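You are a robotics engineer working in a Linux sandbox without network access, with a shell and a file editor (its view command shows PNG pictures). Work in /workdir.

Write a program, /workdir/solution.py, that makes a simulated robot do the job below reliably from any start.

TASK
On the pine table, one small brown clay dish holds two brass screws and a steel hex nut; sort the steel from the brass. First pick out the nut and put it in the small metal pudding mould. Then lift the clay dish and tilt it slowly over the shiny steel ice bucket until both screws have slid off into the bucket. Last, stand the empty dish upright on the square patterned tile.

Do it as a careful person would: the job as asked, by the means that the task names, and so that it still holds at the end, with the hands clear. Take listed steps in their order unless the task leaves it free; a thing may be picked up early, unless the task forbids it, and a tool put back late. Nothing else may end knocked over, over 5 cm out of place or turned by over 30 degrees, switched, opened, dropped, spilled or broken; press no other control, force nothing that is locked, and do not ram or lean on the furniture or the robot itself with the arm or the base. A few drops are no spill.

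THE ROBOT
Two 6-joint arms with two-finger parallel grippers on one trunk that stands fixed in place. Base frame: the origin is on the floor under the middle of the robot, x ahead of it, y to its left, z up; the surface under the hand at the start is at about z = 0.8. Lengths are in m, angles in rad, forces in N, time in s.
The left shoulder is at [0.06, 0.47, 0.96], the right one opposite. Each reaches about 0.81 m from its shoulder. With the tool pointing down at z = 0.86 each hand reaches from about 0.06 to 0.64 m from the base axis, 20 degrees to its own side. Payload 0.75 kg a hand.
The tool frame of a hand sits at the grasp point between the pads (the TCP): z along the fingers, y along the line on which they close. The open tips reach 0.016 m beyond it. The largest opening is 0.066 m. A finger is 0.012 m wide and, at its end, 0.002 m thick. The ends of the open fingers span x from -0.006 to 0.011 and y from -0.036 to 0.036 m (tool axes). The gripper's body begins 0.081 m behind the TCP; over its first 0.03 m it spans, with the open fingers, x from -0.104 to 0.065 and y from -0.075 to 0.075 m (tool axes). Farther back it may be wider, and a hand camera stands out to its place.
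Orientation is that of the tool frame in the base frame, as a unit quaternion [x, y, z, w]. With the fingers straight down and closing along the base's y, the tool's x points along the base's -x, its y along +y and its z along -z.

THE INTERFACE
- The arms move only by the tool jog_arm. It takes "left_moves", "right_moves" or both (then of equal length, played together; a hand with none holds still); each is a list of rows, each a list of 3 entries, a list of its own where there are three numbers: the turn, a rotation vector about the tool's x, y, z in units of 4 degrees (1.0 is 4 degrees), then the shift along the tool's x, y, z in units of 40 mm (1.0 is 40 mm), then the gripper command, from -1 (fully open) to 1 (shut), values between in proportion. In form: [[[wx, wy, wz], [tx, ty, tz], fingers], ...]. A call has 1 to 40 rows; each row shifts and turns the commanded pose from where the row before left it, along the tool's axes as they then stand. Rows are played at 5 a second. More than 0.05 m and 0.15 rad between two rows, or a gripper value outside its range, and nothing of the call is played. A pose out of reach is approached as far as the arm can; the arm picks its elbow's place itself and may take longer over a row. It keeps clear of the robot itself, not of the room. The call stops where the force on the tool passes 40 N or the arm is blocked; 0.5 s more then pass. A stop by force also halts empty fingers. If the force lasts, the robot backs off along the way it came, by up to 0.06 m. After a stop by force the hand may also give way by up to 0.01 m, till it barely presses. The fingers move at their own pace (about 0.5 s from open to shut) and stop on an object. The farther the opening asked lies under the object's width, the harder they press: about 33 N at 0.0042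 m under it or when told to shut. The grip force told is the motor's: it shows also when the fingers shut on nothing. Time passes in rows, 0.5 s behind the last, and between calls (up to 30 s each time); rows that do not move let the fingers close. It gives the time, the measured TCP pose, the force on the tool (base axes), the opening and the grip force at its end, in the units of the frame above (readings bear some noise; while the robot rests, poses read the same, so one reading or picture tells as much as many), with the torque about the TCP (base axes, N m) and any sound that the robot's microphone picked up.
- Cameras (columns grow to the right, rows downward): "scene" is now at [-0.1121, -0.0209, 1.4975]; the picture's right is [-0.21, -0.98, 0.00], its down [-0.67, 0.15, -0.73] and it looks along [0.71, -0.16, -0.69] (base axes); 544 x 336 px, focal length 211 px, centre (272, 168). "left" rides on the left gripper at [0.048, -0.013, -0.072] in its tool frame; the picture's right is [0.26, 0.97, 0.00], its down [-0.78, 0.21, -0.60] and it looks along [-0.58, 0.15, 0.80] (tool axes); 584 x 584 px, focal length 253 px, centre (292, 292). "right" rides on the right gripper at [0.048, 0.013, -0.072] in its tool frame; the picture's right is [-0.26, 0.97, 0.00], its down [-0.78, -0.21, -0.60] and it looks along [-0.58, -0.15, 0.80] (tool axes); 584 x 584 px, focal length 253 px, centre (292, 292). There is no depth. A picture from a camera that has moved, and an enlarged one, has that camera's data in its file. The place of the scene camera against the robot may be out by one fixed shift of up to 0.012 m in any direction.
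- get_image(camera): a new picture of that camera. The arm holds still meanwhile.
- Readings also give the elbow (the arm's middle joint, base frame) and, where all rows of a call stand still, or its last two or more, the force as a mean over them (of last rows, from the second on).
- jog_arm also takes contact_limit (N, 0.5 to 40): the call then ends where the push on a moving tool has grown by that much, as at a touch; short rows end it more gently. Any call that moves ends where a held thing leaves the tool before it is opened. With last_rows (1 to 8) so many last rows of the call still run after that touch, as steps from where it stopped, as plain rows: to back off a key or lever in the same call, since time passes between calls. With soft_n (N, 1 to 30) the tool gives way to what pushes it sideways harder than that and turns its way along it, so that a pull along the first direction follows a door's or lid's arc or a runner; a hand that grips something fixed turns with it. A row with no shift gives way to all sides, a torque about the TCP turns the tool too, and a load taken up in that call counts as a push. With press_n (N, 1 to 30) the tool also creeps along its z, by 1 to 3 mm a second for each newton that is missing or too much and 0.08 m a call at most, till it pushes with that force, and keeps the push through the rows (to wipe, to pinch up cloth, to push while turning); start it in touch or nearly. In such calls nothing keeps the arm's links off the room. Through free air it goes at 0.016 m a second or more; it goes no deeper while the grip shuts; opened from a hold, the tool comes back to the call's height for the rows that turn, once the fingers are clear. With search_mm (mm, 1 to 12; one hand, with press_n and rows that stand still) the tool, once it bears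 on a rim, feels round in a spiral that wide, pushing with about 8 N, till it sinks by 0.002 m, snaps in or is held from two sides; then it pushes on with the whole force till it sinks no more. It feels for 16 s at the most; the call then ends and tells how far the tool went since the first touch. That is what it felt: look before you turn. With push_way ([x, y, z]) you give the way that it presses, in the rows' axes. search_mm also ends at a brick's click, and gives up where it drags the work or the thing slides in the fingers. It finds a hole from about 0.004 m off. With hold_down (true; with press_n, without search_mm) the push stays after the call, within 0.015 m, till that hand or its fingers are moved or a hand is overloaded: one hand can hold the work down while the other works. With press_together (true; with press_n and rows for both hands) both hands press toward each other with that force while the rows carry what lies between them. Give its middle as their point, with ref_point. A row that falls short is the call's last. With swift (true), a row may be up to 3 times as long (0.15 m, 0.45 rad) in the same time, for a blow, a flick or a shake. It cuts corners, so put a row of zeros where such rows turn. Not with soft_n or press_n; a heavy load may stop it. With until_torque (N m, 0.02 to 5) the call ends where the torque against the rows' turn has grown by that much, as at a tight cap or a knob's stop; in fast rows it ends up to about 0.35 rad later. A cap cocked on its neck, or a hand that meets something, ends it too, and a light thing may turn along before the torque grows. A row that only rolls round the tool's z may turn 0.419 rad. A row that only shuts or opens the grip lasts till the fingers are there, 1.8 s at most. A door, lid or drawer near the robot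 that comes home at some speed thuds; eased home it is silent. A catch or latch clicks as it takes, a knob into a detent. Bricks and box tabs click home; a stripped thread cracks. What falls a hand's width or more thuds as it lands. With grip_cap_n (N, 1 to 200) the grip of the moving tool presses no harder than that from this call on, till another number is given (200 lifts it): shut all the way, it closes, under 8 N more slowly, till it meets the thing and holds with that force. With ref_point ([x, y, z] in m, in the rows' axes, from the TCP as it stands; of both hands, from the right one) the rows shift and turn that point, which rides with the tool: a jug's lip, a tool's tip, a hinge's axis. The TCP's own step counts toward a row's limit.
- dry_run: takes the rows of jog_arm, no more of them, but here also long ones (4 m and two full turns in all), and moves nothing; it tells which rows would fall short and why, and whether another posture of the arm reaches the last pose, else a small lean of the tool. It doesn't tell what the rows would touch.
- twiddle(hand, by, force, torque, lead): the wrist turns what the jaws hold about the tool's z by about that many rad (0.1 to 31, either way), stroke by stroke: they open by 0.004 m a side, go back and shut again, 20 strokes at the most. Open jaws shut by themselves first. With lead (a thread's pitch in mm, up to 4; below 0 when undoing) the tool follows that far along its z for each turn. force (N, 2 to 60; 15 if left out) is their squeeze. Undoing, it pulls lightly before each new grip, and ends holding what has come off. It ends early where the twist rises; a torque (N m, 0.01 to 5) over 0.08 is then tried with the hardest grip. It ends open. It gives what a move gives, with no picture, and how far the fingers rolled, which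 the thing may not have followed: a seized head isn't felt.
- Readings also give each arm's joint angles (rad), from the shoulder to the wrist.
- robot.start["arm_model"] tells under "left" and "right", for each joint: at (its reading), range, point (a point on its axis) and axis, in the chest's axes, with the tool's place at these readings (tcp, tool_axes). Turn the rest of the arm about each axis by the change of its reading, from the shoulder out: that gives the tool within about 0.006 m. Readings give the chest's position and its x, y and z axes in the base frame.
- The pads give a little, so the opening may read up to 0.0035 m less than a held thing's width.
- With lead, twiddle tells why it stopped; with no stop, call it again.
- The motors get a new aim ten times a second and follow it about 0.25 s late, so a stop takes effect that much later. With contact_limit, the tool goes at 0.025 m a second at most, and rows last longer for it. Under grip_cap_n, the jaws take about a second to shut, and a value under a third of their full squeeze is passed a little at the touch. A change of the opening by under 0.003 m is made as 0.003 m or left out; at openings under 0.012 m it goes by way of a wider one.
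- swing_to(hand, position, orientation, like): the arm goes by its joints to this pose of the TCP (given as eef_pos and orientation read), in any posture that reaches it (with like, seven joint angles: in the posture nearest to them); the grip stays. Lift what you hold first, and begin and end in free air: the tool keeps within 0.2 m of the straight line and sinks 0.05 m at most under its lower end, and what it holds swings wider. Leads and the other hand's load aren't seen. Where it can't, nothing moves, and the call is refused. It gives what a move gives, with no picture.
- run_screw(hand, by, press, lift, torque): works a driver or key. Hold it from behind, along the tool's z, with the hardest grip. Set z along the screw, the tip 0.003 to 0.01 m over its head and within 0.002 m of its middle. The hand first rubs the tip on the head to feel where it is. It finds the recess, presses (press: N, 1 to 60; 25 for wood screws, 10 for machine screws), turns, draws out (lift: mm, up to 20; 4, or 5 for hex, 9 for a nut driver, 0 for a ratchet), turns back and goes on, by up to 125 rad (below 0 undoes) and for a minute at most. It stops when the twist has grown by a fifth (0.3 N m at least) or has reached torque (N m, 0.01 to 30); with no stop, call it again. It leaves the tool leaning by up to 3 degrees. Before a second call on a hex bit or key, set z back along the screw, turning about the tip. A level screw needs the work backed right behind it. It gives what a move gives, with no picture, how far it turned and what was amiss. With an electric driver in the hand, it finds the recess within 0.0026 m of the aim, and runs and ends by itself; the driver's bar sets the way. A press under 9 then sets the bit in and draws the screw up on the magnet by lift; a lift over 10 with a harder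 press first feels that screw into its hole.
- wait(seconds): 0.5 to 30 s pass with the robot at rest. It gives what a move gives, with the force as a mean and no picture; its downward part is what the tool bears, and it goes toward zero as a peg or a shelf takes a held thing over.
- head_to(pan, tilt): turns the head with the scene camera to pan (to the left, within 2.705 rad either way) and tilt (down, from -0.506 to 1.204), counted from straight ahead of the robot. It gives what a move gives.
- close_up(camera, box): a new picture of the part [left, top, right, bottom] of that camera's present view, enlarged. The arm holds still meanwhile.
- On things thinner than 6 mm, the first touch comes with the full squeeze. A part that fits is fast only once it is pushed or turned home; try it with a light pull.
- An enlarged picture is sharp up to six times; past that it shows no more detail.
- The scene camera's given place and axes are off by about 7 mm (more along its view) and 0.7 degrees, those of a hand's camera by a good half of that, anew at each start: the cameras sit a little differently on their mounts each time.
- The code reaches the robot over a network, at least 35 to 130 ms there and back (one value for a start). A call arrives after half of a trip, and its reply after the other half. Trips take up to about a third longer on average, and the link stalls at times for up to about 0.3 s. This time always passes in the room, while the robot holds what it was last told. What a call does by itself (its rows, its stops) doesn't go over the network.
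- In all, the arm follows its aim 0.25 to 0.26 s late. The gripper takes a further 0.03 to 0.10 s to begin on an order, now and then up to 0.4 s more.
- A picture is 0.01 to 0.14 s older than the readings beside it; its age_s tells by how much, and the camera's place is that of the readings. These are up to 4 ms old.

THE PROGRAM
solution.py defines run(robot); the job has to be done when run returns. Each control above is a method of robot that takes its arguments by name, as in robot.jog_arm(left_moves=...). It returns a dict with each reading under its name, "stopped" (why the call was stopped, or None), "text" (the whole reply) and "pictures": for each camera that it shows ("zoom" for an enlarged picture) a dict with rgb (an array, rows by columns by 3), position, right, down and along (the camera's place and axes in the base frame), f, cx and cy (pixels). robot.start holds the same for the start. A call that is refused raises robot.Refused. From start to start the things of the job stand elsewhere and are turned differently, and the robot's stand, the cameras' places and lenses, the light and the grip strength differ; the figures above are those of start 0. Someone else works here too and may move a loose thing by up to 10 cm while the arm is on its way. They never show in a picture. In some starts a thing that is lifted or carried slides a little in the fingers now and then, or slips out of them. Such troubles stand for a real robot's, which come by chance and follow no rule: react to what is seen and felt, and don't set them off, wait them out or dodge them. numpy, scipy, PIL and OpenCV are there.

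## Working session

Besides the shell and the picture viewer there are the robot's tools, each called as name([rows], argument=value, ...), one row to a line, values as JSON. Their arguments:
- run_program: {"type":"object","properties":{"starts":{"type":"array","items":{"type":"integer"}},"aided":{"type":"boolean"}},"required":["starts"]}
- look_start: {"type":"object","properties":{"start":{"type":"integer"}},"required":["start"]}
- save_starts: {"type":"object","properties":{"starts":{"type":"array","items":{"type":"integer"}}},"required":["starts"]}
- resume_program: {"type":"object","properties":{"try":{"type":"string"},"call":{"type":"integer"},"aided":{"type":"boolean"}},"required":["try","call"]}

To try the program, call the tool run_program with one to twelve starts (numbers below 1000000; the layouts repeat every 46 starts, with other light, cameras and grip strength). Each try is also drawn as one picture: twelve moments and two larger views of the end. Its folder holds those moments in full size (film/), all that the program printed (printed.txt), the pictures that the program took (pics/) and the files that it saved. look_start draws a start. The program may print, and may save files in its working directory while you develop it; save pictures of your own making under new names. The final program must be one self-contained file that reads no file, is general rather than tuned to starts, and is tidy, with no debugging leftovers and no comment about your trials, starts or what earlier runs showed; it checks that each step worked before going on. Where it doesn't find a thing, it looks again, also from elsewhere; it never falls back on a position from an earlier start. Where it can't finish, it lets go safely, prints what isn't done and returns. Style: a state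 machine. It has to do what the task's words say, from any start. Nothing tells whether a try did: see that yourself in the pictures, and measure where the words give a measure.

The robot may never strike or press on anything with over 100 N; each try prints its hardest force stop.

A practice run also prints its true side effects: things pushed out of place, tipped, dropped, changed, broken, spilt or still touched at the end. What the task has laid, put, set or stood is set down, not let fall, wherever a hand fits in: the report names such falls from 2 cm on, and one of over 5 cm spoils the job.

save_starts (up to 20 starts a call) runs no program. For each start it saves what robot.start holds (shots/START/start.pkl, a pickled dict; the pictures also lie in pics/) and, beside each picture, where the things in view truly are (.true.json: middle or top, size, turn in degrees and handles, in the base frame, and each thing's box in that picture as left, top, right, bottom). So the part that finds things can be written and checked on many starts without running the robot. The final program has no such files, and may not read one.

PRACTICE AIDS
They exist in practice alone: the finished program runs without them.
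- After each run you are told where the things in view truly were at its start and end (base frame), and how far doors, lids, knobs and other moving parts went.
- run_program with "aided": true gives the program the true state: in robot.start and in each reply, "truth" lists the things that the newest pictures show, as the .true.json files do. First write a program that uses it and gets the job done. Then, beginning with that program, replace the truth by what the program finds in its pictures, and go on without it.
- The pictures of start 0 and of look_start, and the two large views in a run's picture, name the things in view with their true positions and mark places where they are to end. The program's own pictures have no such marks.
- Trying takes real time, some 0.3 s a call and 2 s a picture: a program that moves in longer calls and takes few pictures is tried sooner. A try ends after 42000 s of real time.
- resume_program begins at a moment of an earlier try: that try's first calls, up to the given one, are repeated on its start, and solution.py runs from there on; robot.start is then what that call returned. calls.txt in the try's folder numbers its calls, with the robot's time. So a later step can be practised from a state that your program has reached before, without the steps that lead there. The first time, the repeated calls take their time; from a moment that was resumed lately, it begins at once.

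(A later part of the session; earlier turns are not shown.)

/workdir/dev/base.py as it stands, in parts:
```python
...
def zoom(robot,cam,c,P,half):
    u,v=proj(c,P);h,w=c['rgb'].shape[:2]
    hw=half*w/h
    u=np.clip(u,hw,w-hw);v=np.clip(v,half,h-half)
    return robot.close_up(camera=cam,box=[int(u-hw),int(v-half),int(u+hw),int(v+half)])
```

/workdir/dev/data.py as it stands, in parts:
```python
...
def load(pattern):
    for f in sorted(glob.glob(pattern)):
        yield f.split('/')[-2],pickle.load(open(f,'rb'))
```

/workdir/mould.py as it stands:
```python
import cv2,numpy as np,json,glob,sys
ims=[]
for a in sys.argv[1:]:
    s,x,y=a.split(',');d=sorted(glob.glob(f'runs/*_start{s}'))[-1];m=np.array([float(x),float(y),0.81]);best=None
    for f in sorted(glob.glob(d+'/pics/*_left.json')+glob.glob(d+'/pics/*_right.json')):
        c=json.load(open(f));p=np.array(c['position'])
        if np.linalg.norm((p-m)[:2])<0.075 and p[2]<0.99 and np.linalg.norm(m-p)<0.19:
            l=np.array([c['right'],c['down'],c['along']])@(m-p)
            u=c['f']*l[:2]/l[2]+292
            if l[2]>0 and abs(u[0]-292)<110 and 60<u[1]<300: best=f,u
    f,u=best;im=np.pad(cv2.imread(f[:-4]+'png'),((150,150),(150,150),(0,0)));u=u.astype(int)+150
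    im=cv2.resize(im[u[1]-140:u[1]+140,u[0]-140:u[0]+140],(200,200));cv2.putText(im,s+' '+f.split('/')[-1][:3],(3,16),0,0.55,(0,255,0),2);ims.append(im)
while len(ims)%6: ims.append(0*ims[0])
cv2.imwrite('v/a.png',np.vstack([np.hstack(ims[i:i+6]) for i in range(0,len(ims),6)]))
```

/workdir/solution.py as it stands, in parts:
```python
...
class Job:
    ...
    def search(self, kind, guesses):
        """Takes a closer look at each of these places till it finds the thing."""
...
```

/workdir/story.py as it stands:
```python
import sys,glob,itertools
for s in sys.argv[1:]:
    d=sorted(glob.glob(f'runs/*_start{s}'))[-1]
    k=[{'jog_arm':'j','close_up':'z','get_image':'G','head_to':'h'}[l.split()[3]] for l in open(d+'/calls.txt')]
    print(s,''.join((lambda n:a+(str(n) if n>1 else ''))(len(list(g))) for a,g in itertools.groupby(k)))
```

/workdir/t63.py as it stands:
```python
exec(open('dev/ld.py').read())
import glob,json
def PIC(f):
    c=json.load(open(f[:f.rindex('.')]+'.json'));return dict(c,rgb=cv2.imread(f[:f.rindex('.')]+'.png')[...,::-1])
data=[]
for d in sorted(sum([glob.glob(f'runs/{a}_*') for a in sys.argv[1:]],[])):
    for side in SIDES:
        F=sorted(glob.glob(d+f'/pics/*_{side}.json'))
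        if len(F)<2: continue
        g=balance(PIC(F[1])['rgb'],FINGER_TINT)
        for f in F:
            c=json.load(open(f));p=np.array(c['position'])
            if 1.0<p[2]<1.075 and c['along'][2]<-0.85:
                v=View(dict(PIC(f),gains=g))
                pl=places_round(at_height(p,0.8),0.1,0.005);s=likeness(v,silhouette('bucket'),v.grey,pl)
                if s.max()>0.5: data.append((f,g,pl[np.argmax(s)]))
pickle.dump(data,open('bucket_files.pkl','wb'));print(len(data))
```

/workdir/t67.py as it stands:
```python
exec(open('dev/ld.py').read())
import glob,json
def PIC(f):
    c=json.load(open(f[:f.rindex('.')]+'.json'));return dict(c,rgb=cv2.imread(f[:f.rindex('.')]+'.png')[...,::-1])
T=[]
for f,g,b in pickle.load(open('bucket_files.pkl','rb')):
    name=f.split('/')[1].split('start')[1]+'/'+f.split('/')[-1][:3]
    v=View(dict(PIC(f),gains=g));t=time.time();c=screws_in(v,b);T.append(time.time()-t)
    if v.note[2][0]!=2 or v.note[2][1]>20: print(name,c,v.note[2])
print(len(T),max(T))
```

View /workdir/v/b.png

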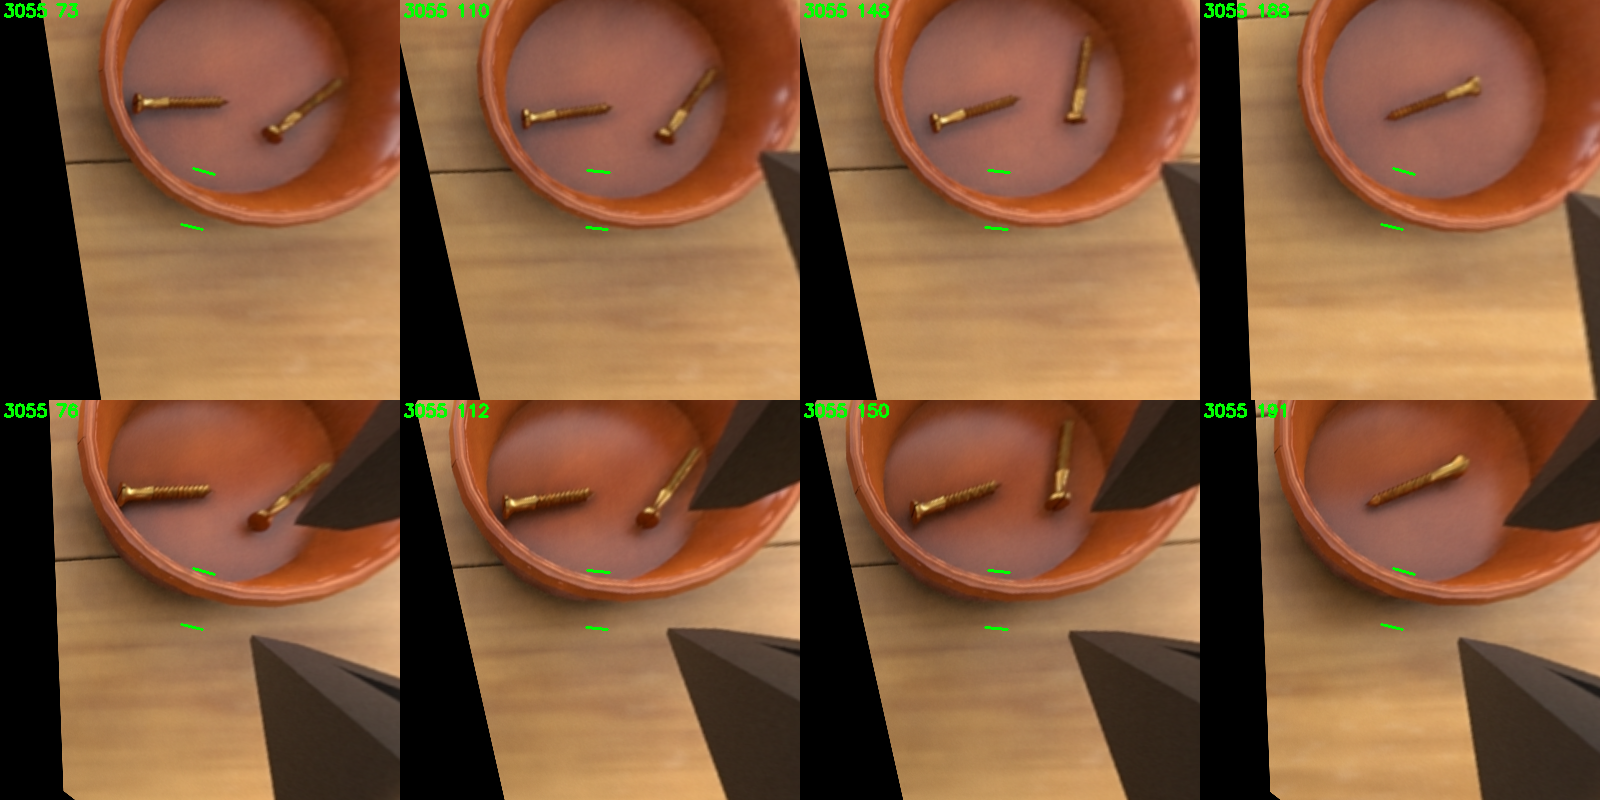

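```bash
cd /workdir && cmp solution.py final_v7.py; python story.py 3048 3053; python - <<'E'
import cv2,numpy as np,glob,re
ims=[]
for s in (3048,3053,3055,3058):
    d=f'runs/063_start{s}/pics/';F=sorted(glob.glob(d+'*.png'))
    k=''.join({'zoom':'z','scene':'s','left':'l','right':'r'}[f.split('_')[-1][:-4]] for f in F)
    m=re.search('zrrz{11}',k);i=m.start()+1
    for f in F[i:i+2]:
        im=cv2.resize(cv2.imread(f)[:400],(400,274));cv2.putText(im,f'{s} '+f.split('/')[-1][:3],(3,16),0,0.55,(0,255,0),2);ims.append(im)
    a,b=cv2.imread(F[i-15]),cv2.imread(F[i+2]);print(s,F[i-15],F[i+2])
    ims.append(cv2.resize((a//2+b//2)[100:250,160:380],(400,274)))
cv2.imwrite('v/b.png',np.vstack([np.hstack(ims[i:i+3]) for i in range(0,len(ims),3)]))
E
```

```text
3048 jGjGhGz11j2z4Gj3Gj9z4Gj2Gj5Gjz6j2z4GjGj2Gj3GjGzjzj3G2jz4j8z11j2Gjz11j2z4GjGj2z11j2z4GjGjGj3Gjz4j8z13
3053 jGjGhGz11j2z4Gj3Gj2Gj9z4Gj2Gj5Gjz6j2z4GjGj2Gj5GjGzjzj3G2jz4j8z11j2Gjz11j2z4Gj2Gj2z11j2z4Gj2Gj4Gj3Gj2z4j7z13
3048 runs/063_start3048/pics/132_zoom.png runs/063_start3048/pics/157_zoom.png
3053 runs/063_start3053/pics/139_zoom.png runs/063_start3053/pics/165_zoom.png
3055 runs/063_start3055/pics/273_zoom.png runs/063_start3055/pics/297_zoom.png
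3058 runs/063_start3058/pics/131_zoom.png runs/063_start3058/pics/156_zoom.png
```

View /workdir/v/b.png

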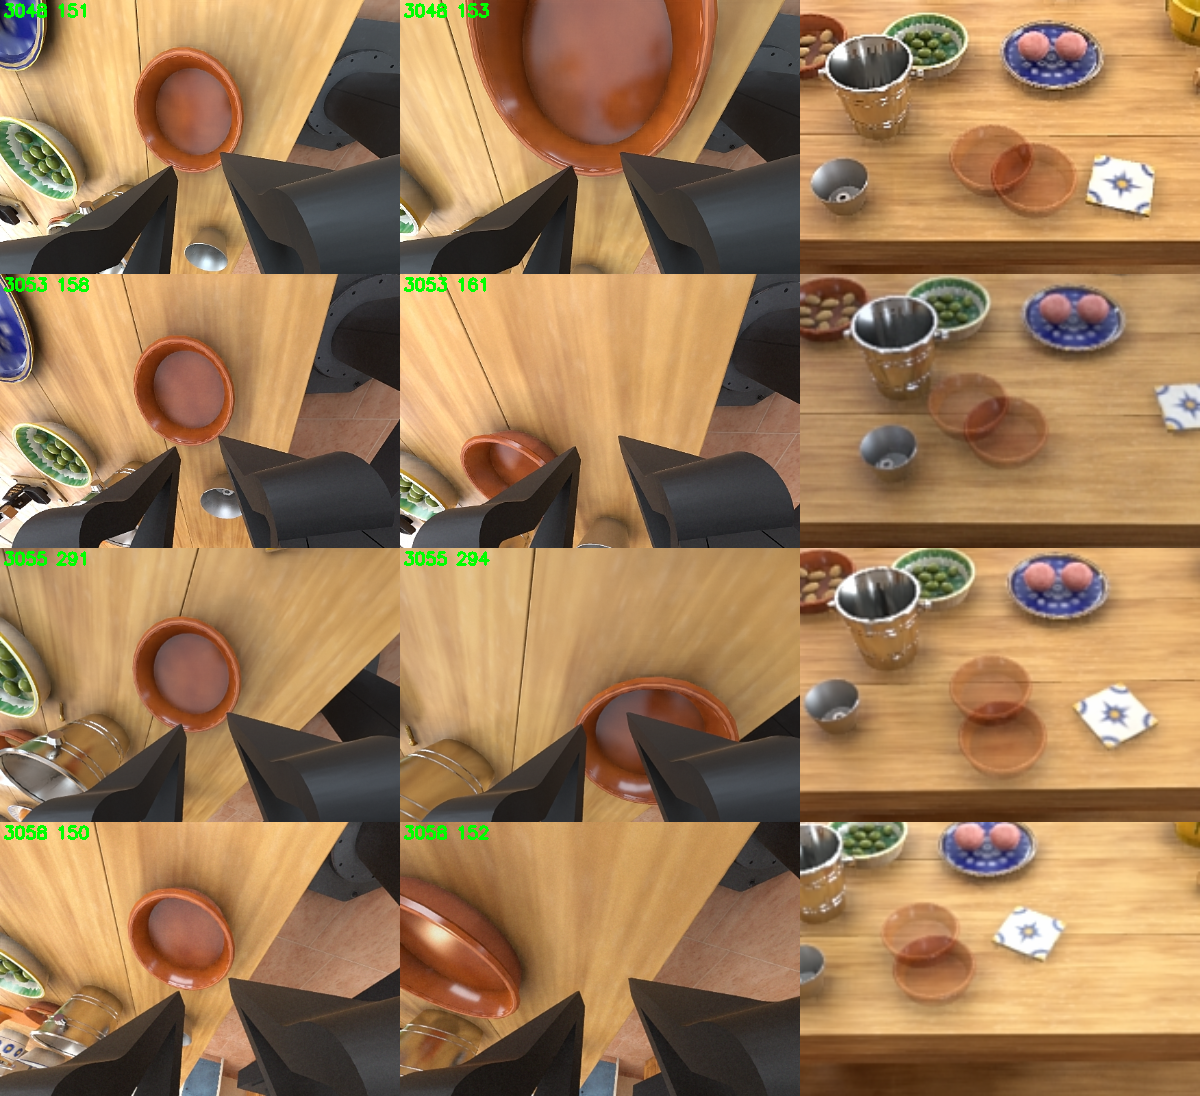

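```bash
cd /workdir && python - <<'E'
import cv2,numpy as np,glob,json
d='runs/063_start3055/pics/'
def cam(f): 
    c=json.load(open(f));return c,np.array(c['position']),np.array([c['right'],c['down'],c['along']])
c,p,R=cam(d+'291_right.json')
for u in ((60*1.46,(712-548)*1.46),(187*1.46,(676-548)*1.46)):
    r=R.T@[(u[0]-292)/c['f'],(u[1]-292)/c['f'],1];print(p+r*(0.803-p[2])/r[2])
ims=[]
for n in (178,179,245,261,263,265,271,291):
    f=glob.glob(d+f'{n:03d}_*.json')[0];c,p,R=cam(f)
    g=np.linspace(0.14,-0.14,400);X,Y=np.meshgrid(0.6+g,0.13+g,indexing='ij')
    l=(np.stack([X,Y,0*X+0.803],-1)-p)@R.T;u=(c['f']*l[...,:2]/l[...,2:]+[c['cx'],c['cy']]).astype(np.float32)
    im=cv2.remap(cv2.imread(f[:-4]+'png'),u[...,0],u[...,1],cv2.INTER_CUBIC);cv2.putText(im,f.split('/')[-1][:-5],(3,16),0,0.55,(0,255,0),2);ims.append(im)
cv2.imwrite('v/b.png',np.vstack([np.hstack(ims[i:i+4]) for i in range(0,len(ims),4)]))
E
```

```text
[0.63778716 0.19627988 0.803     ]
[0.45389547 0.02566887 0.803     ]
```

View /workdir/v/b.png

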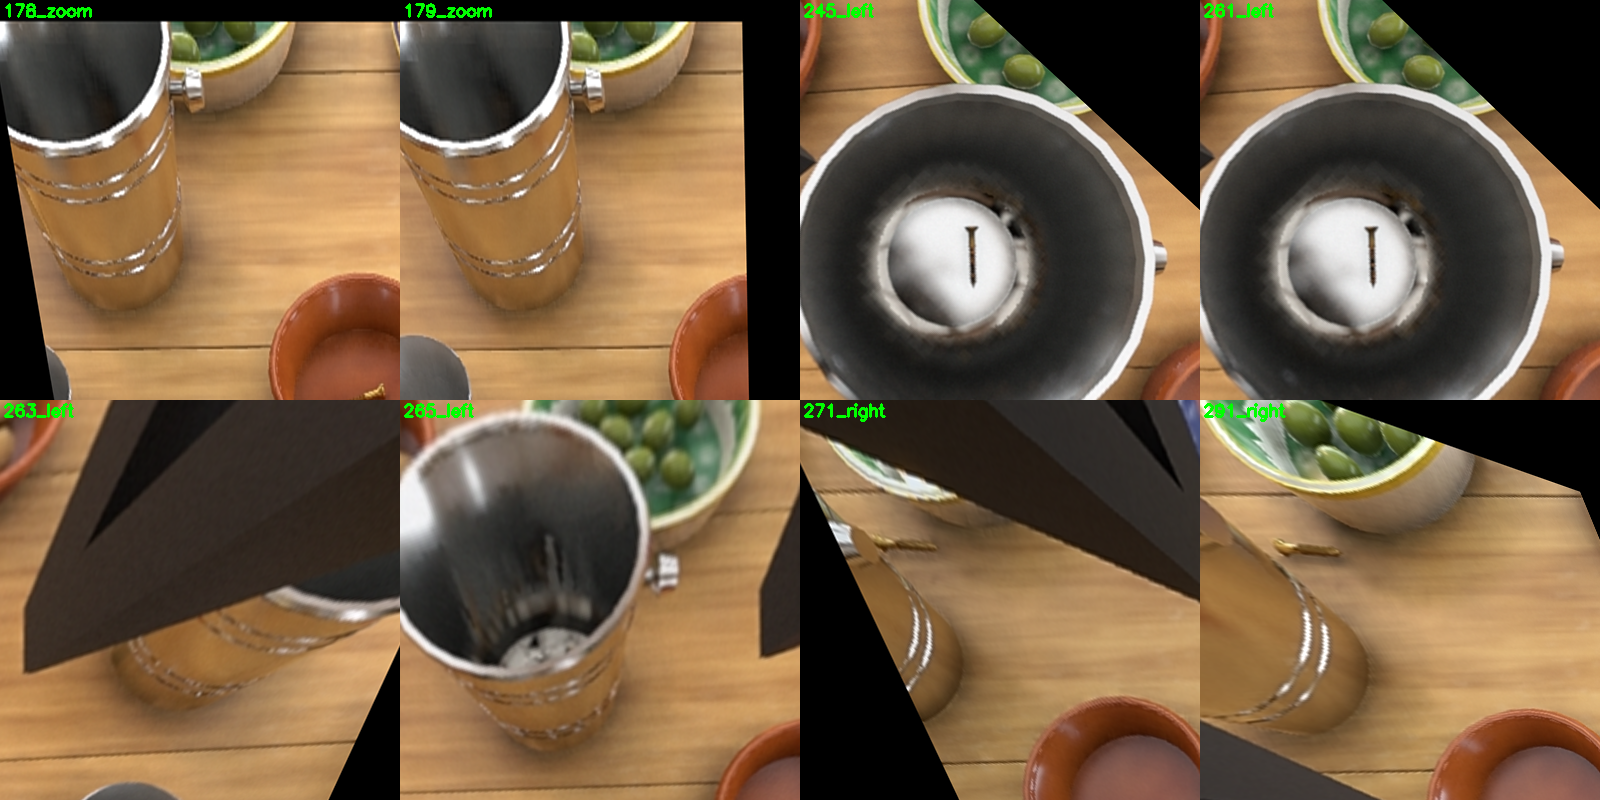

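run_program(starts=[3060,3061,3062,3063,3064,3065,3066,3067,3068,3069,3070])

```text
start 3060: the program ran to its end; ended at 191 s after 163 calls; force stops 0; side effects: none; picture: runs/066_start3060/film.png
truly, at the start (base frame, m): hex nut middle [0.458, -0.04, 0.81], turned 93.0 degrees; flan mould middle [0.339, 0.096, 0.824], turned -118.0 degrees; small clay dish middle [0.447, -0.04, 0.817], turned 90.0 degrees; ice bucket middle [0.487, 0.13, 0.859], turned 90.0 degrees; brass screw middle [0.446, -0.06, 0.81], turned 96.0 degrees; tile coaster middle [0.382, -0.199, 0.804], turned -64.0 degrees
truly, at the end (base frame, m): hex nut middle [0.345, 0.108, 0.808], turned 119.0 degrees; flan mould middle [0.338, 0.096, 0.824], turned -118.0 degrees; small clay dish middle [0.378, -0.191, 0.825], turned -40.0 degrees; ice bucket middle [0.469, 0.222, 0.859], turned 90.0 degrees; brass screw middle [0.468, 0.212, 0.812], turned 41.0 degrees; brass screw middle [0.486, 0.227, 0.807], turned 163.0 degrees; tile coaster middle [0.382, -0.199, 0.804], turned -64.0 degrees

start 3061: the program ran to its end; ended at 181 s after 163 calls; force stops 0; side effects: none; picture: runs/066_start3061/film.png
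truly, at the start (base frame, m): hex nut middle [0.531, 0.018, 0.81], turned 93.0 degrees; flan mould middle [0.425, 0.156, 0.824], turned 151.0 degrees; small clay dish middle [0.52, 0.018, 0.817], turned 90.0 degrees; ice bucket middle [0.56, 0.188, 0.859], turned 90.0 degrees; brass screw middle [0.512, 0.041, 0.81], turned 89.0 degrees; brass screw middle [0.519, -0.002, 0.81], turned 96.0 degrees; tile coaster middle [0.422, -0.157, 0.804], turned -150.0 degrees
truly, at the end (base frame, m): hex nut middle [0.426, 0.154, 0.808], turned 82.0 degrees; flan mould middle [0.425, 0.156, 0.824], turned 151.0 degrees; small clay dish middle [0.423, -0.154, 0.825], turned -10.0 degrees; ice bucket middle [0.56, 0.188, 0.859], turned 90.0 degrees; brass screw middle [0.547, 0.188, 0.808], turned 26.0 degrees; brass screw middle [0.546, 0.208, 0.807], turned 49.0 degrees; tile coaster middle [0.422, -0.157, 0.804], turned -150.0 degrees
truly, parts that move: almond cracker lever turns from 0 (shut) to 80 (open) degrees: -0 at the start, -0 to -0 on the way, -0 at the end; olive pitter lever turns from 0 (shut) to 80 (open) degrees: -0 at the start, -0 to -0 on the way, -0 at the end

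start 3062: the program ran to its end; ended at 195 s after 186 calls; force stops 0; side effects: none; picture: runs/066_start3062/film.png
truly, at the start (base frame, m): hex nut middle [0.581, 0.15, 0.81], turned 93.0 degrees; flan mould middle [0.39, 0.261, 0.824], turned 55.0 degrees; small clay dish middle [0.57, 0.15, 0.817], turned 90.0 degrees; ice bucket middle [0.611, 0.305, 0.859], turned 84.0 degrees; brass screw middle [0.562, 0.173, 0.81], turned 89.0 degrees; brass screw middle [0.569, 0.13, 0.81], turned 96.0 degrees; tile coaster middle [0.578, -0.027, 0.804], turned 52.0 degrees
truly, at the end (base frame, m): hex nut middle [0.396, 0.267, 0.808], turned -35.0 degrees; flan mould middle [0.39, 0.261, 0.824], turned 55.0 degrees; small clay dish middle [0.581, -0.032, 0.825], turned 26.0 degrees; ice bucket middle [0.611, 0.305, 0.859], turned 84.0 degrees; tile coaster middle [0.578, -0.027, 0.804], turned 52.0 degrees
truly, parts that move: almond cracker lever turns from 0 (shut) to 80 (open) degrees: -0 at the start, -0 to -0 on the way, -0 at the end
Setback: the dish is not where the right hand expected it

start 3063: the program ran to its end; ended at 268 s after 243 calls; force stops 0; side effects: none; picture: runs/066_start3063/film.png
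truly, at the start (base frame, m): hex nut middle [0.581, -0.125, 0.81], turned 93.0 degrees; flan mould middle [0.488, 0.119, 0.824], turned -56.0 degrees; small clay dish middle [0.57, -0.126, 0.817], turned 90.0 degrees; ice bucket middle [0.61, 0.044, 0.859], turned 90.0 degrees; brass screw middle [0.562, -0.103, 0.81], turned 89.0 degrees; brass screw middle [0.569, -0.146, 0.81], turned 96.0 degrees; tile coaster middle [0.435, -0.285, 0.804], turned 69.0 degrees
truly, at the end (base frame, m): hex nut middle [0.487, 0.119, 0.808], turned 126.0 degrees; flan mould middle [0.488, 0.119, 0.824], turned -57.0 degrees; small clay dish middle [0.434, -0.281, 0.825], turned -30.0 degrees; ice bucket middle [0.61, 0.044, 0.859], turned 90.0 degrees; brass screw middle [0.631, 0.044, 0.808], turned 146.0 degrees; brass screw middle [0.595, 0.064, 0.807], turned 53.0 degrees; tile coaster middle [0.435, -0.285, 0.804], turned 69.0 degrees

start 3064: the program ran to its end; ended at 202 s after 185 calls; force stops 0; side effects: none; picture: runs/066_start3064/film.png
truly, at the start (base frame, m): hex nut middle [0.531, 0.02, 0.81], turned 93.0 degrees; flan mould middle [0.34, 0.215, 0.824], turned 170.0 degrees; small clay dish middle [0.52, 0.02, 0.817], turned 90.0 degrees; ice bucket middle [0.56, 0.19, 0.859], turned 90.0 degrees; brass screw middle [0.519, 0.0, 0.81], turned 96.0 degrees; tile coaster middle [0.535, -0.141, 0.804], turned -125.0 degrees
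truly, at the end (base frame, m): hex nut middle [0.33, 0.213, 0.808], turned 122.0 degrees; flan mould middle [0.34, 0.215, 0.824], turned 170.0 degrees; small clay dish middle [0.533, -0.145, 0.825], turned 47.0 degrees; ice bucket middle [0.56, 0.19, 0.859], turned 90.0 degrees; brass screw middle [0.561, 0.215, 0.807], turned -177.0 degrees; brass screw middle [0.545, 0.192, 0.807], turned -16.0 degrees; tile coaster middle [0.535, -0.141, 0.804], turned -125.0 degrees
truly, parts that move: olive pitter lever turns from 0 (shut) to 80 (open) degrees: -0 at the start, -0 to -0 on the way, -0 at the end
Setback: the right camera does not find the dish standing

start 3065: the program ran to its end; ended at 184 s after 164 calls; force stops 0; side effects: none; picture: runs/066_start3065/film.png
truly, at the start (base frame, m): hex nut middle [0.531, -0.074, 0.81], turned 93.0 degrees; flan mould middle [0.363, 0.077, 0.824], turned -170.0 degrees; small clay dish middle [0.52, -0.074, 0.817], turned 90.0 degrees; ice bucket middle [0.56, 0.207, 0.859], turned 97.0 degrees; brass screw middle [0.512, -0.051, 0.81], turned 89.0 degrees; brass screw middle [0.519, -0.094, 0.81], turned 96.0 degrees; tile coaster middle [0.394, -0.234, 0.804], turned -114.0 degrees
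truly, at the end (base frame, m): flan mould middle [0.362, 0.077, 0.824], turned -171.0 degrees; small clay dish middle [0.39, -0.229, 0.825], turned -2.0 degrees; ice bucket middle [0.56, 0.207, 0.859], turned 97.0 degrees; brass screw middle [0.567, 0.193, 0.808], turned 18.0 degrees; brass screw middle [0.56, 0.21, 0.807], turned -4.0 degrees; tile coaster middle [0.394, -0.234, 0.804], turned -114.0 degrees

start 3066: the program ran to its end; ended at 199 s after 168 calls; force stops 0; side effects: none; picture: runs/066_start3066/film.png
truly, at the start (base frame, m): hex nut middle [0.581, -0.059, 0.81], turned 93.0 degrees; flan mould middle [0.39, 0.063, 0.824], turned 178.0 degrees; small clay dish middle [0.57, -0.06, 0.817], turned 90.0 degrees; ice bucket middle [0.61, 0.11, 0.859], turned 90.0 degrees; brass screw middle [0.562, -0.037, 0.81], turned 89.0 degrees; brass screw middle [0.569, -0.08, 0.81], turned 96.0 degrees; tile coaster middle [0.55, -0.215, 0.804], turned 56.0 degrees
truly, at the end (base frame, m): flan mould middle [0.388, 0.063, 0.824], turned 177.0 degrees; small clay dish middle [0.549, -0.215, 0.825], turned 77.0 degrees; ice bucket middle [0.61, 0.11, 0.859], turned 90.0 degrees; brass screw middle [0.591, 0.1, 0.807], turned -2.0 degrees; brass screw middle [0.603, 0.123, 0.807], turned -17.0 degrees; tile coaster middle [0.55, -0.215, 0.804], turned 56.0 degrees

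start 3067: the program ran to its end; ended at 224 s after 197 calls; force stops 0; side effects: none; picture: runs/066_start3067/film.png
truly, at the start (base frame, m): hex nut middle [0.531, 0.056, 0.81], turned 93.0 degrees; flan mould middle [0.394, 0.25, 0.824], turned -81.0 degrees; small clay dish middle [0.52, 0.056, 0.817], turned 90.0 degrees; ice bucket middle [0.56, 0.226, 0.859], turned 90.0 degrees; brass screw middle [0.512, 0.079, 0.81], turned 89.0 degrees; tile coaster middle [0.445, -0.144, 0.804], turned -120.0 degrees
truly, at the end (base frame, m): flan mould middle [0.394, 0.25, 0.824], turned -81.0 degrees; small clay dish middle [0.45, -0.151, 0.825], turned -7.0 degrees; ice bucket middle [0.56, 0.226, 0.859], turned 90.0 degrees; brass screw middle [0.557, 0.223, 0.808], turned 47.0 degrees; brass screw middle [0.584, 0.215, 0.807], turned -117.0 degrees; tile coaster middle [0.445, -0.144, 0.804], turned -120.0 degrees
truly, parts that move: almond cracker lever turns from 0 (shut) to 80 (open) degrees: -0 at the start, -0 to -0 on the way, -0 at the end; olive pitter lever turns from 0 (shut) to 80 (open) degrees: -0 at the start, -0 to -0 on the way, -0 at the end
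Setback: the dish slipped from the fingers

start 3068: the program ran to its end; ended at 183 s after 168 calls; force stops 0; side effects: none; picture: runs/066_start3068/film.png
truly, at the start (base frame, m): hex nut middle [0.581, 0.004, 0.81], turned 93.0 degrees; flan mould middle [0.46, 0.214, 0.824], turned -88.0 degrees; small clay dish middle [0.57, 0.003, 0.817], turned 90.0 degrees; ice bucket middle [0.616, 0.212, 0.859], turned 90.0 degrees; brass screw middle [0.562, 0.026, 0.81], turned 89.0 degrees; brass screw middle [0.569, -0.017, 0.81], turned 96.0 degrees; tile coaster middle [0.572, -0.277, 0.804], turned -86.0 degrees
truly, at the end (base frame, m): hex nut middle [0.455, 0.219, 0.808], turned 72.0 degrees; flan mould middle [0.458, 0.214, 0.824], turned -86.0 degrees; small clay dish middle [0.577, -0.278, 0.825], turned 41.0 degrees; ice bucket middle [0.616, 0.212, 0.859], turned 90.0 degrees; brass screw middle [0.61, 0.242, 0.808], turned -172.0 degrees; brass screw middle [0.634, 0.21, 0.808], turned 84.0 degrees; tile coaster middle [0.572, -0.277, 0.804], turned -86.0 degrees
truly, parts that move: almond cracker lever turns from 0 (shut) to 80 (open) degrees: -0 at the start, -0 to -0 on the way, -0 at the end

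start 3069: the program ran to its end; ended at 194 s after 166 calls; force stops 0; side effects: none; picture: runs/066_start3069/film.png
truly, at the start (base frame, m): flan mould middle [0.359, 0.339, 0.824], turned 82.0 degrees; small clay dish middle [0.451, 0.06, 0.817], turned 90.0 degrees; ice bucket middle [0.491, 0.23, 0.859], turned 90.0 degrees; brass screw middle [0.443, 0.083, 0.81], turned 89.0 degrees; tile coaster middle [0.473, -0.106, 0.804], turned -138.0 degrees
truly, at the end (base frame, m): hex nut middle [0.36, 0.337, 0.808], turned -19.0 degrees; flan mould middle [0.359, 0.339, 0.824], turned 82.0 degrees; small clay dish middle [0.473, -0.107, 0.825], turned 7.0 degrees; ice bucket middle [0.491, 0.23, 0.859], turned 90.0 degrees; brass screw middle [0.505, 0.216, 0.811], turned -42.0 degrees; brass screw middle [0.491, 0.21, 0.807], turned -78.0 degrees; tile coaster middle [0.473, -0.106, 0.804], turned -138.0 degrees

start 3070: the program ran to its end; ended at 186 s after 161 calls; force stops 0; side effects: none; picture: runs/066_start3070/film.png
truly, at the start (base frame, m): flan mould middle [0.396, 0.398, 0.824], turned 163.0 degrees; small clay dish middle [0.57, 0.168, 0.817], turned 90.0 degrees; ice bucket middle [0.61, 0.338, 0.859], turned 90.0 degrees; tile coaster middle [0.477, -0.041, 0.804], turned -119.0 degrees
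truly, at the end (base frame, m): hex nut middle [0.396, 0.397, 0.808], turned 88.0 degrees; flan mould middle [0.396, 0.398, 0.824], turned 163.0 degrees; small clay dish middle [0.476, -0.043, 0.825], turned 59.0 degrees; ice bucket middle [0.61, 0.338, 0.859], turned 90.0 degrees; brass screw middle [0.618, 0.336, 0.807], turned 46.0 degrees; brass screw middle [0.621, 0.364, 0.807], turned 152.0 degrees; tile coaster middle [0.477, -0.041, 0.804], turned -119.0 degrees
```

run_program(starts=[3071,3072,3073,3074,3075,3076,3077,3078,3079,3080,3081])

```text
start 3071: the program ran to its end; ended at 182 s after 164 calls; force stops 0; side effects: none; picture: runs/067_start3071/film.png
truly, at the start (base frame, m): hex nut middle [0.531, 0.038, 0.81], turned 93.0 degrees; flan mould middle [0.384, 0.172, 0.824], turned -117.0 degrees; small clay dish middle [0.52, 0.038, 0.817], turned 90.0 degrees; ice bucket middle [0.56, 0.208, 0.859], turned 90.0 degrees; brass screw middle [0.512, 0.061, 0.81], turned 89.0 degrees; tile coaster middle [0.509, -0.172, 0.804], turned -169.0 degrees
truly, at the end (base frame, m): flan mould middle [0.384, 0.172, 0.824], turned -117.0 degrees; small clay dish middle [0.503, -0.174, 0.825], turned 20.0 degrees; ice bucket middle [0.56, 0.208, 0.859], turned 90.0 degrees; brass screw middle [0.554, 0.233, 0.808], turned -157.0 degrees; brass screw middle [0.549, 0.221, 0.807], turned 21.0 degrees; tile coaster middle [0.509, -0.172, 0.804], turned -169.0 degrees
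truly, parts that move: almond cracker lever turns from 0 (shut) to 80 (open) degrees: -0 at the start, -0 to -0 on the way, -0 at the end

start 3072: the program ran to its end; ended at 245 s after 232 calls; force stops 0; side effects: none; picture: runs/067_start3072/film.png
truly, at the start (base frame, m): hex nut middle [0.581, -0.026, 0.81], turned 93.0 degrees; flan mould middle [0.438, 0.239, 0.824], turned 23.0 degrees; small clay dish middle [0.57, -0.027, 0.817], turned 90.0 degrees; ice bucket middle [0.61, 0.143, 0.859], turned 90.0 degrees; brass screw middle [0.562, -0.004, 0.81], turned 89.0 degrees; brass screw middle [0.569, -0.047, 0.81], turned 96.0 degrees; tile coaster middle [0.531, -0.252, 0.804], turned 142.0 degrees
truly, at the end (base frame, m): hex nut middle [0.439, 0.233, 0.808], turned 38.0 degrees; flan mould middle [0.438, 0.239, 0.824], turned 23.0 degrees; small clay dish middle [0.525, -0.25, 0.825], turned 13.0 degrees; ice bucket middle [0.61, 0.143, 0.859], turned 90.0 degrees; brass screw middle [0.62, 0.121, 0.807], turned -163.0 degrees; brass screw middle [0.62, 0.158, 0.808], turned 98.0 degrees; tile coaster middle [0.531, -0.252, 0.804], turned 142.0 degrees
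truly, parts that move: olive pitter lever turns from 0 (shut) to 80 (open) degrees: -0 at the start, -0 to -0 on the way, -0 at the end
Setback: the dish is not where the right hand expected it

start 3073: the program ran to its end; ended at 145 s after 126 calls; force stops 0; side effects: none; picture: runs/067_start3073/film.png
truly, at the start (base frame, m): flan mould middle [0.424, 0.335, 0.824], turned 79.0 degrees; small clay dish middle [0.614, 0.06, 0.817], turned 90.0 degrees; ice bucket middle [0.65, 0.268, 0.859], turned 102.0 degrees; brass screw middle [0.606, 0.083, 0.81], turned 89.0 degrees; tile coaster middle [0.509, -0.083, 0.804], turned 87.0 degrees
truly, at the end (base frame, m): hex nut middle [0.416, 0.342, 0.808], turned 69.0 degrees; flan mould middle [0.424, 0.335, 0.824], turned 79.0 degrees; small clay dish middle [0.511, -0.081, 0.825], turned 72.0 degrees; ice bucket middle [0.65, 0.268, 0.859], turned 102.0 degrees; brass screw middle [0.647, 0.284, 0.808], turned -173.0 degrees; brass screw middle [0.628, 0.265, 0.807], turned 142.0 degrees; tile coaster middle [0.509, -0.083, 0.804], turned 87.0 degrees
truly, parts that move: olive pitter lever turns from 0 (shut) to 80 (open) degrees: -0 at the start, -0 to -0 on the way, -0 at the end; almond cracker lever turns from 0 (shut) to 80 (open) degrees: -0 at the start, -0 to -0 on the way, -0 at the end

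start 3074: the program ran to its end; ended at 143 s after 128 calls; force stops 0; side effects: none; picture: runs/067_start3074/film.png
truly, at the start (base frame, m): flan mould middle [0.349, 0.195, 0.824], turned 91.0 degrees; small clay dish middle [0.52, 0.099, 0.817], turned 90.0 degrees; ice bucket middle [0.56, 0.269, 0.859], turned 90.0 degrees; brass screw middle [0.512, 0.122, 0.81], turned 89.0 degrees; tile coaster middle [0.503, -0.056, 0.804], turned 105.0 degrees
truly, at the end (base frame, m): flan mould middle [0.349, 0.195, 0.824], turned 91.0 degrees; small clay dish middle [0.505, -0.058, 0.825], turned 52.0 degrees; ice bucket middle [0.56, 0.269, 0.859], turned 90.0 degrees; brass screw middle [0.561, 0.249, 0.807], turned 127.0 degrees; brass screw middle [0.575, 0.25, 0.813], turned 17.0 degrees; tile coaster middle [0.503, -0.056, 0.804], turned 105.0 degrees
truly, parts that move: almond cracker lever turns from 0 (shut) to 80 (open) degrees: -0 at the start, -0 to -0 on the way, -0 at the end

start 3075: the program ran to its end; ended at 178 s after 164 calls; force stops 0; side effects: none; picture: runs/067_start3075/film.png
truly, at the start (base frame, m): hex nut middle [0.491, 0.01, 0.81], turned 93.0 degrees; flan mould middle [0.344, 0.033, 0.824], turned 17.0 degrees; small clay dish middle [0.48, 0.01, 0.817], turned 90.0 degrees; ice bucket middle [0.52, 0.18, 0.859], turned 90.0 degrees; brass screw middle [0.472, 0.033, 0.81], turned 89.0 degrees; brass screw middle [0.479, -0.01, 0.81], turned 96.0 degrees; tile coaster middle [0.501, -0.21, 0.804], turned -13.0 degrees
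truly, at the end (base frame, m): hex nut middle [0.347, 0.033, 0.808], turned 116.0 degrees; flan mould middle [0.346, 0.031, 0.824], turned 18.0 degrees; small clay dish middle [0.502, -0.208, 0.825], turned -27.0 degrees; ice bucket middle [0.52, 0.18, 0.859], turned 90.0 degrees; brass screw middle [0.522, 0.171, 0.807], turned -99.0 degrees; brass screw middle [0.521, 0.201, 0.807], turned 178.0 degrees; tile coaster middle [0.501, -0.21, 0.804], turned -13.0 degrees

start 3076: the program ran to its end; ended at 227 s after 204 calls; force stops 0; side effects: none; picture: runs/067_start3076/film.png
truly, at the start (base frame, m): hex nut middle [0.581, 0.069, 0.81], turned 93.0 degrees; flan mould middle [0.458, 0.297, 0.824], turned 3.0 degrees; small clay dish middle [0.57, 0.069, 0.817], turned 90.0 degrees; ice bucket middle [0.61, 0.239, 0.859], turned 90.0 degrees; brass screw middle [0.562, 0.092, 0.81], turned 89.0 degrees; brass screw middle [0.569, 0.049, 0.81], turned 96.0 degrees; tile coaster middle [0.561, -0.115, 0.804], turned -118.0 degrees
truly, at the end (base frame, m): hex nut middle [0.448, 0.293, 0.808], turned 138.0 degrees; flan mould middle [0.458, 0.297, 0.824], turned 3.0 degrees; small clay dish middle [0.559, -0.122, 0.825], turned 84.0 degrees; ice bucket middle [0.61, 0.239, 0.859], turned 90.0 degrees; brass screw middle [0.59, 0.223, 0.808], turned -65.0 degrees; brass screw middle [0.624, 0.226, 0.807], turned -160.0 degrees; tile coaster middle [0.561, -0.115, 0.804], turned -118.0 degrees
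truly, parts that move: almond cracker lever turns from 0 (shut) to 80 (open) degrees: -0 at the start, -0 to -0 on the way, -0 at the end; olive pitter lever turns from 0 (shut) to 80 (open) degrees: -0 at the start, -0 to -0 on the way, -0 at the end

start 3077: the program ran to its end; ended at 195 s after 174 calls; force stops 0; side effects: none; picture: runs/067_start3077/film.png
truly, at the start (base frame, m): hex nut middle [0.589, 0.01, 0.81], turned 93.0 degrees; flan mould middle [0.453, 0.31, 0.824], turned 176.0 degrees; small clay dish middle [0.578, 0.01, 0.817], turned 90.0 degrees; ice bucket middle [0.618, 0.18, 0.859], turned 90.0 degrees; brass screw middle [0.57, 0.033, 0.81], turned 89.0 degrees; brass screw middle [0.577, -0.01, 0.81], turned 96.0 degrees; tile coaster middle [0.544, -0.246, 0.804], turned -121.0 degrees
truly, at the end (base frame, m): hex nut middle [0.441, 0.311, 0.808], turned 130.0 degrees; flan mould middle [0.453, 0.31, 0.824], turned 176.0 degrees; small clay dish middle [0.549, -0.251, 0.825], turned -19.0 degrees; ice bucket middle [0.618, 0.18, 0.859], turned 90.0 degrees; brass screw middle [0.637, 0.167, 0.807], turned 58.0 degrees; brass screw middle [0.609, 0.176, 0.807], turned 135.0 degrees; tile coaster middle [0.544, -0.246, 0.804], turned -121.0 degrees

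start 3078: the program ran to its end; ended at 178 s after 164 calls; force stops 0; side effects: none; picture: runs/067_start3078/film.png
truly, at the start (base frame, m): hex nut middle [0.581, 0.121, 0.81], turned 93.0 degrees; flan mould middle [0.41, 0.261, 0.824], turned 154.0 degrees; small clay dish middle [0.57, 0.121, 0.817], turned 90.0 degrees; ice bucket middle [0.61, 0.291, 0.859], turned 90.0 degrees; brass screw middle [0.562, 0.144, 0.81], turned 89.0 degrees; brass screw middle [0.569, 0.101, 0.81], turned 96.0 degrees; tile coaster middle [0.491, -0.09, 0.804], turned 176.0 degrees
truly, at the end (base frame, m): hex nut middle [0.406, 0.26, 0.808], turned 143.0 degrees; flan mould middle [0.41, 0.261, 0.824], turned 154.0 degrees; small clay dish middle [0.491, -0.093, 0.825], turned 26.0 degrees; ice bucket middle [0.61, 0.291, 0.859], turned 90.0 degrees; brass screw middle [0.601, 0.308, 0.807], turned -24.0 degrees; brass screw middle [0.607, 0.276, 0.808], turned 98.0 degrees; tile coaster middle [0.491, -0.09, 0.804], turned 176.0 degrees
truly, parts that move: almond cracker lever turns from 0 (shut) to 80 (open) degrees: -0 at the start, -0 to -0 on the way, -0 at the end

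start 3079: the program ran to its end; ended at 220 s after 201 calls; force stops 0; side effects: none; picture: runs/067_start3079/film.png
truly, at the start (base frame, m): flan mould middle [0.39, 0.119, 0.824], turned 69.0 degrees; small clay dish middle [0.52, -0.008, 0.817], turned 90.0 degrees; ice bucket middle [0.555, 0.154, 0.859], turned 100.0 degrees; tile coaster middle [0.439, -0.15, 0.804], turned 16.0 degrees
truly, at the end (base frame, m): flan mould middle [0.392, 0.119, 0.824], turned 66.0 degrees; small clay dish middle [0.439, -0.151, 0.825], turned 5.0 degrees; ice bucket middle [0.555, 0.154, 0.859], turned 100.0 degrees; brass screw middle [0.571, 0.15, 0.807], turned -153.0 degrees; brass screw middle [0.578, 0.168, 0.813], turned 103.0 degrees; tile coaster middle [0.439, -0.15, 0.804], turned 16.0 degrees
truly, parts that move: almond cracker lever turns from 0 (shut) to 80 (open) degrees: -0 at the start, -0 to -0 on the way, -0 at the end
Setback: the fingers did not close on the nut alone

start 3080: the program ran to its end; ended at 177 s after 165 calls; force stops 0; side effects: none; picture: runs/067_start3080/film.png
truly, at the start (base frame, m): hex nut middle [0.581, 0.089, 0.81], turned 93.0 degrees; flan mould middle [0.397, 0.147, 0.824], turned -47.0 degrees; small clay dish middle [0.57, 0.089, 0.817], turned 90.0 degrees; ice bucket middle [0.61, 0.259, 0.859], turned 90.0 degrees; brass screw middle [0.562, 0.112, 0.81], turned 89.0 degrees; brass screw middle [0.569, 0.069, 0.81], turned 96.0 degrees; tile coaster middle [0.492, -0.107, 0.804], turned 121.0 degrees
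truly, at the end (base frame, m): hex nut middle [0.397, 0.145, 0.808], turned 130.0 degrees; flan mould middle [0.397, 0.147, 0.824], turned -47.0 degrees; small clay dish middle [0.501, -0.11, 0.825], turned 27.0 degrees; ice bucket middle [0.61, 0.259, 0.859], turned 90.0 degrees; brass screw middle [0.587, 0.254, 0.808], turned 118.0 degrees; brass screw middle [0.619, 0.267, 0.807], turned -82.0 degrees; tile coaster middle [0.492, -0.107, 0.804], turned 121.0 degrees
truly, parts that move: almond cracker lever turns from 0 (shut) to 80 (open) degrees: -0 at the start, -0 to -0 on the way, -0 at the end

start 3081: the program ran to its end; ended at 194 s after 170 calls; force stops 0; side effects: none; picture: runs/067_start3081/film.png
truly, at the start (base frame, m): hex nut middle [0.531, -0.027, 0.81], turned 93.0 degrees; flan mould middle [0.347, 0.233, 0.824], turned -22.0 degrees; small clay dish middle [0.52, -0.027, 0.817], turned 90.0 degrees; ice bucket middle [0.56, 0.143, 0.859], turned 90.0 degrees; brass screw middle [0.512, -0.004, 0.81], turned 89.0 degrees; brass screw middle [0.519, -0.047, 0.81], turned 96.0 degrees; tile coaster middle [0.516, -0.183, 0.804], turned 1.0 degrees
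truly, at the end (base frame, m): hex nut middle [0.344, 0.231, 0.808], turned 103.0 degrees; flan mould middle [0.347, 0.233, 0.824], turned -22.0 degrees; small clay dish middle [0.519, -0.185, 0.825], turned 81.0 degrees; ice bucket middle [0.56, 0.143, 0.859], turned 90.0 degrees; brass screw middle [0.549, 0.126, 0.808], turned 91.0 degrees; brass screw middle [0.56, 0.141, 0.807], turned 86.0 degrees; tile coaster middle [0.516, -0.183, 0.804], turned 1.0 degrees
truly, parts that move: olive pitter lever turns from 0 (shut) to 80 (open) degrees: -0 at the start, -0 to -0 on the way, -0 at the end; almond cracker lever turns from 0 (shut) to 80 (open) degrees: -0 at the start, -0 to -0 on the way, -0 at the end
```

```bash
cd /workdir && python mould.py 3065,0.362,0.077 3066,0.388,0.063 3067,0.394,0.25 3071,0.384,0.172 3074,0.349,0.195 3079,0.392,0.119; cp v/a.png v/m.png; python t63.py 066 067; python t67.py; python story.py 3060 3050; python - <<'E'
import pickle,cv2,numpy as np,json,glob
ims=[]
for f,g,b in pickle.load(open('bucket_files.pkl','rb')):
    if '3062' not in f: continue
    c=json.load(open(f));p=np.array(c['position'])
    l=np.array([c['right'],c['down'],c['along']])@(b-p);u=(c['f']*l[:2]/l[2]+292).astype(int)
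    im=cv2.resize(cv2.imread(f[:-4]+'png')[u[1]-60:u[1]+60,u[0]-60:u[0]+60],(200,200),interpolation=cv2.INTER_CUBIC);cv2.putText(im,'3062',(3,16),0,0.55,(0,255,0),2);ims.append(im);break
rows=[np.hstack([cv2.imread('v/m.png')]+ims)]
for s in (3060,3050):
    F=sorted(glob.glob(f'runs/06[36]_start{s}/pics/*zoom.json'));f0=json.load(open(F[0]))['f'];r=[]
    for f in F:
        if abs(json.load(open(f))['f']-f0)<1:
            im=cv2.resize(cv2.imread(f[:-4]+'png')[110:250,170:330],(200,175));cv2.putText(im,f'{s} '+f.split('/')[-1][:3],(3,16),0,0.55,(0,255,0),2);r.append(im)
    r=(r+[0*r[0]]*7)[:7];rows.append(np.hstack(r))
cv2.imwrite('v/b.png',np.vstack(rows))
E
```

```text
22
3064/131 2 (2, np.int64(29))
3065/129 2 (2, np.int64(22))
3071/131 2 (2, np.int64(37))
3081/134 2 (2, np.int64(30))
22 0.4120354652404785
3060 jGjGhGz11j2z4Gj3Gj6z4GjGj7Gjz6j2z4GjGjGj3GjGzjzj3G2jz4j8z11j2Gjz11j2z4GjGj2Gj3Gjz4j9z13
3050 jGjGhGz11j2z4Gj3Gj7z4GjGj5Gjz6j2z4Gj2Gj2Gj6GjGzjzj3G2jz4j9z11j2Gjz11j2z4GjGj2Gj3Gj5z11j2z4Gj2Gj2Gj3Gjz4j8z13
```

View /workdir/v/b.png

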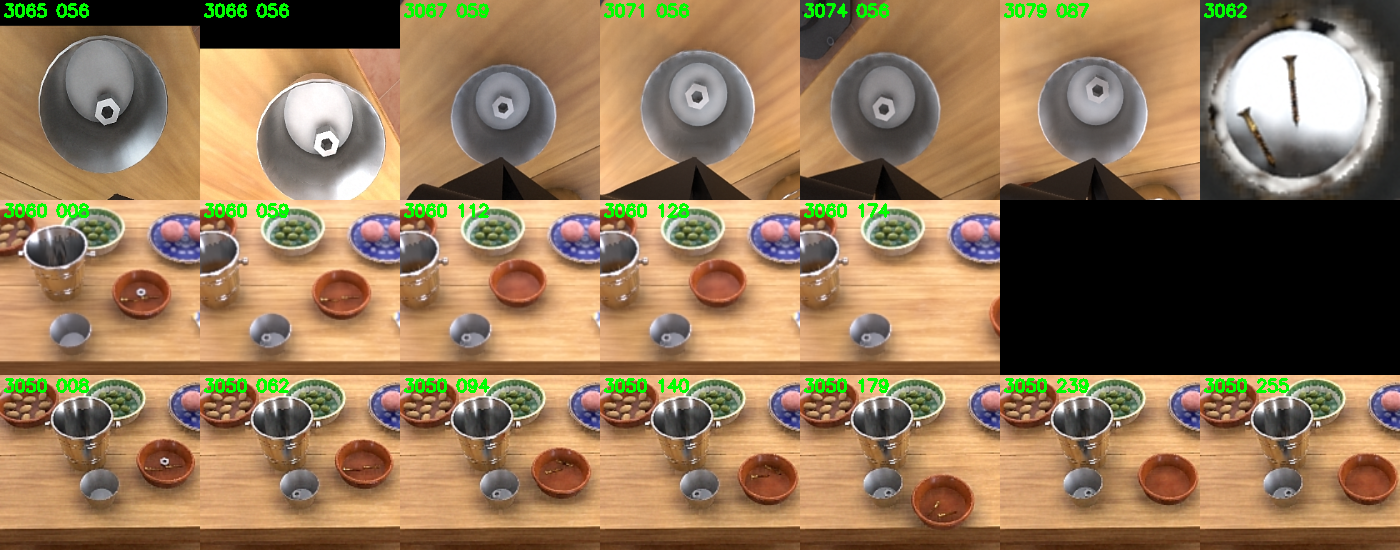

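```bash
cd /workdir && cmp solution.py runs/067_start3081/solution.py && echo same; grep -n -i "open(\|pickle\|truth\|\.note\b\|debug\|TODO" solution.py; grep -n "^import\|^from\|print(" solution.py; cat runs/06[2367]_*/printed.txt | sort | uniq -c; grep -l slipped runs/06[2367]_*/printed.txt
```

```text
same
7:from dataclasses import dataclass, field, replace
9:import cv2
10:import numpy as np
11:from scipy.ndimage import gaussian_filter1d
12:from scipy.spatial import cKDTree
13:from scipy.spatial.transform import Rotation
1210:        print("Setback:", setback)
1822:        print("Not done:", "; ".join(text for text, done in steps.items() if not done))
      1 Not done: the nut is not in the mould; the screws are not both in the bucket; the dish is not on the tile
      1 Not done: the screws are not both in the bucket
      2 Setback: the dish is not where the right hand expected it
      9 Setback: the dish slipped from the fingers
      1 Setback: the fingers did not close on the nut alone
      5 Setback: the nut is not to be found
      1 Setback: the nut slipped from the fingers
      6 Setback: the right camera does not find the dish standing
runs/062_start3036/printed.txt
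runs/062_start3041/printed.txt
runs/062_start3042/printed.txt
runs/063_start3050/printed.txt
runs/063_start3055/printed.txt
runs/066_start3067/printed.txt
```

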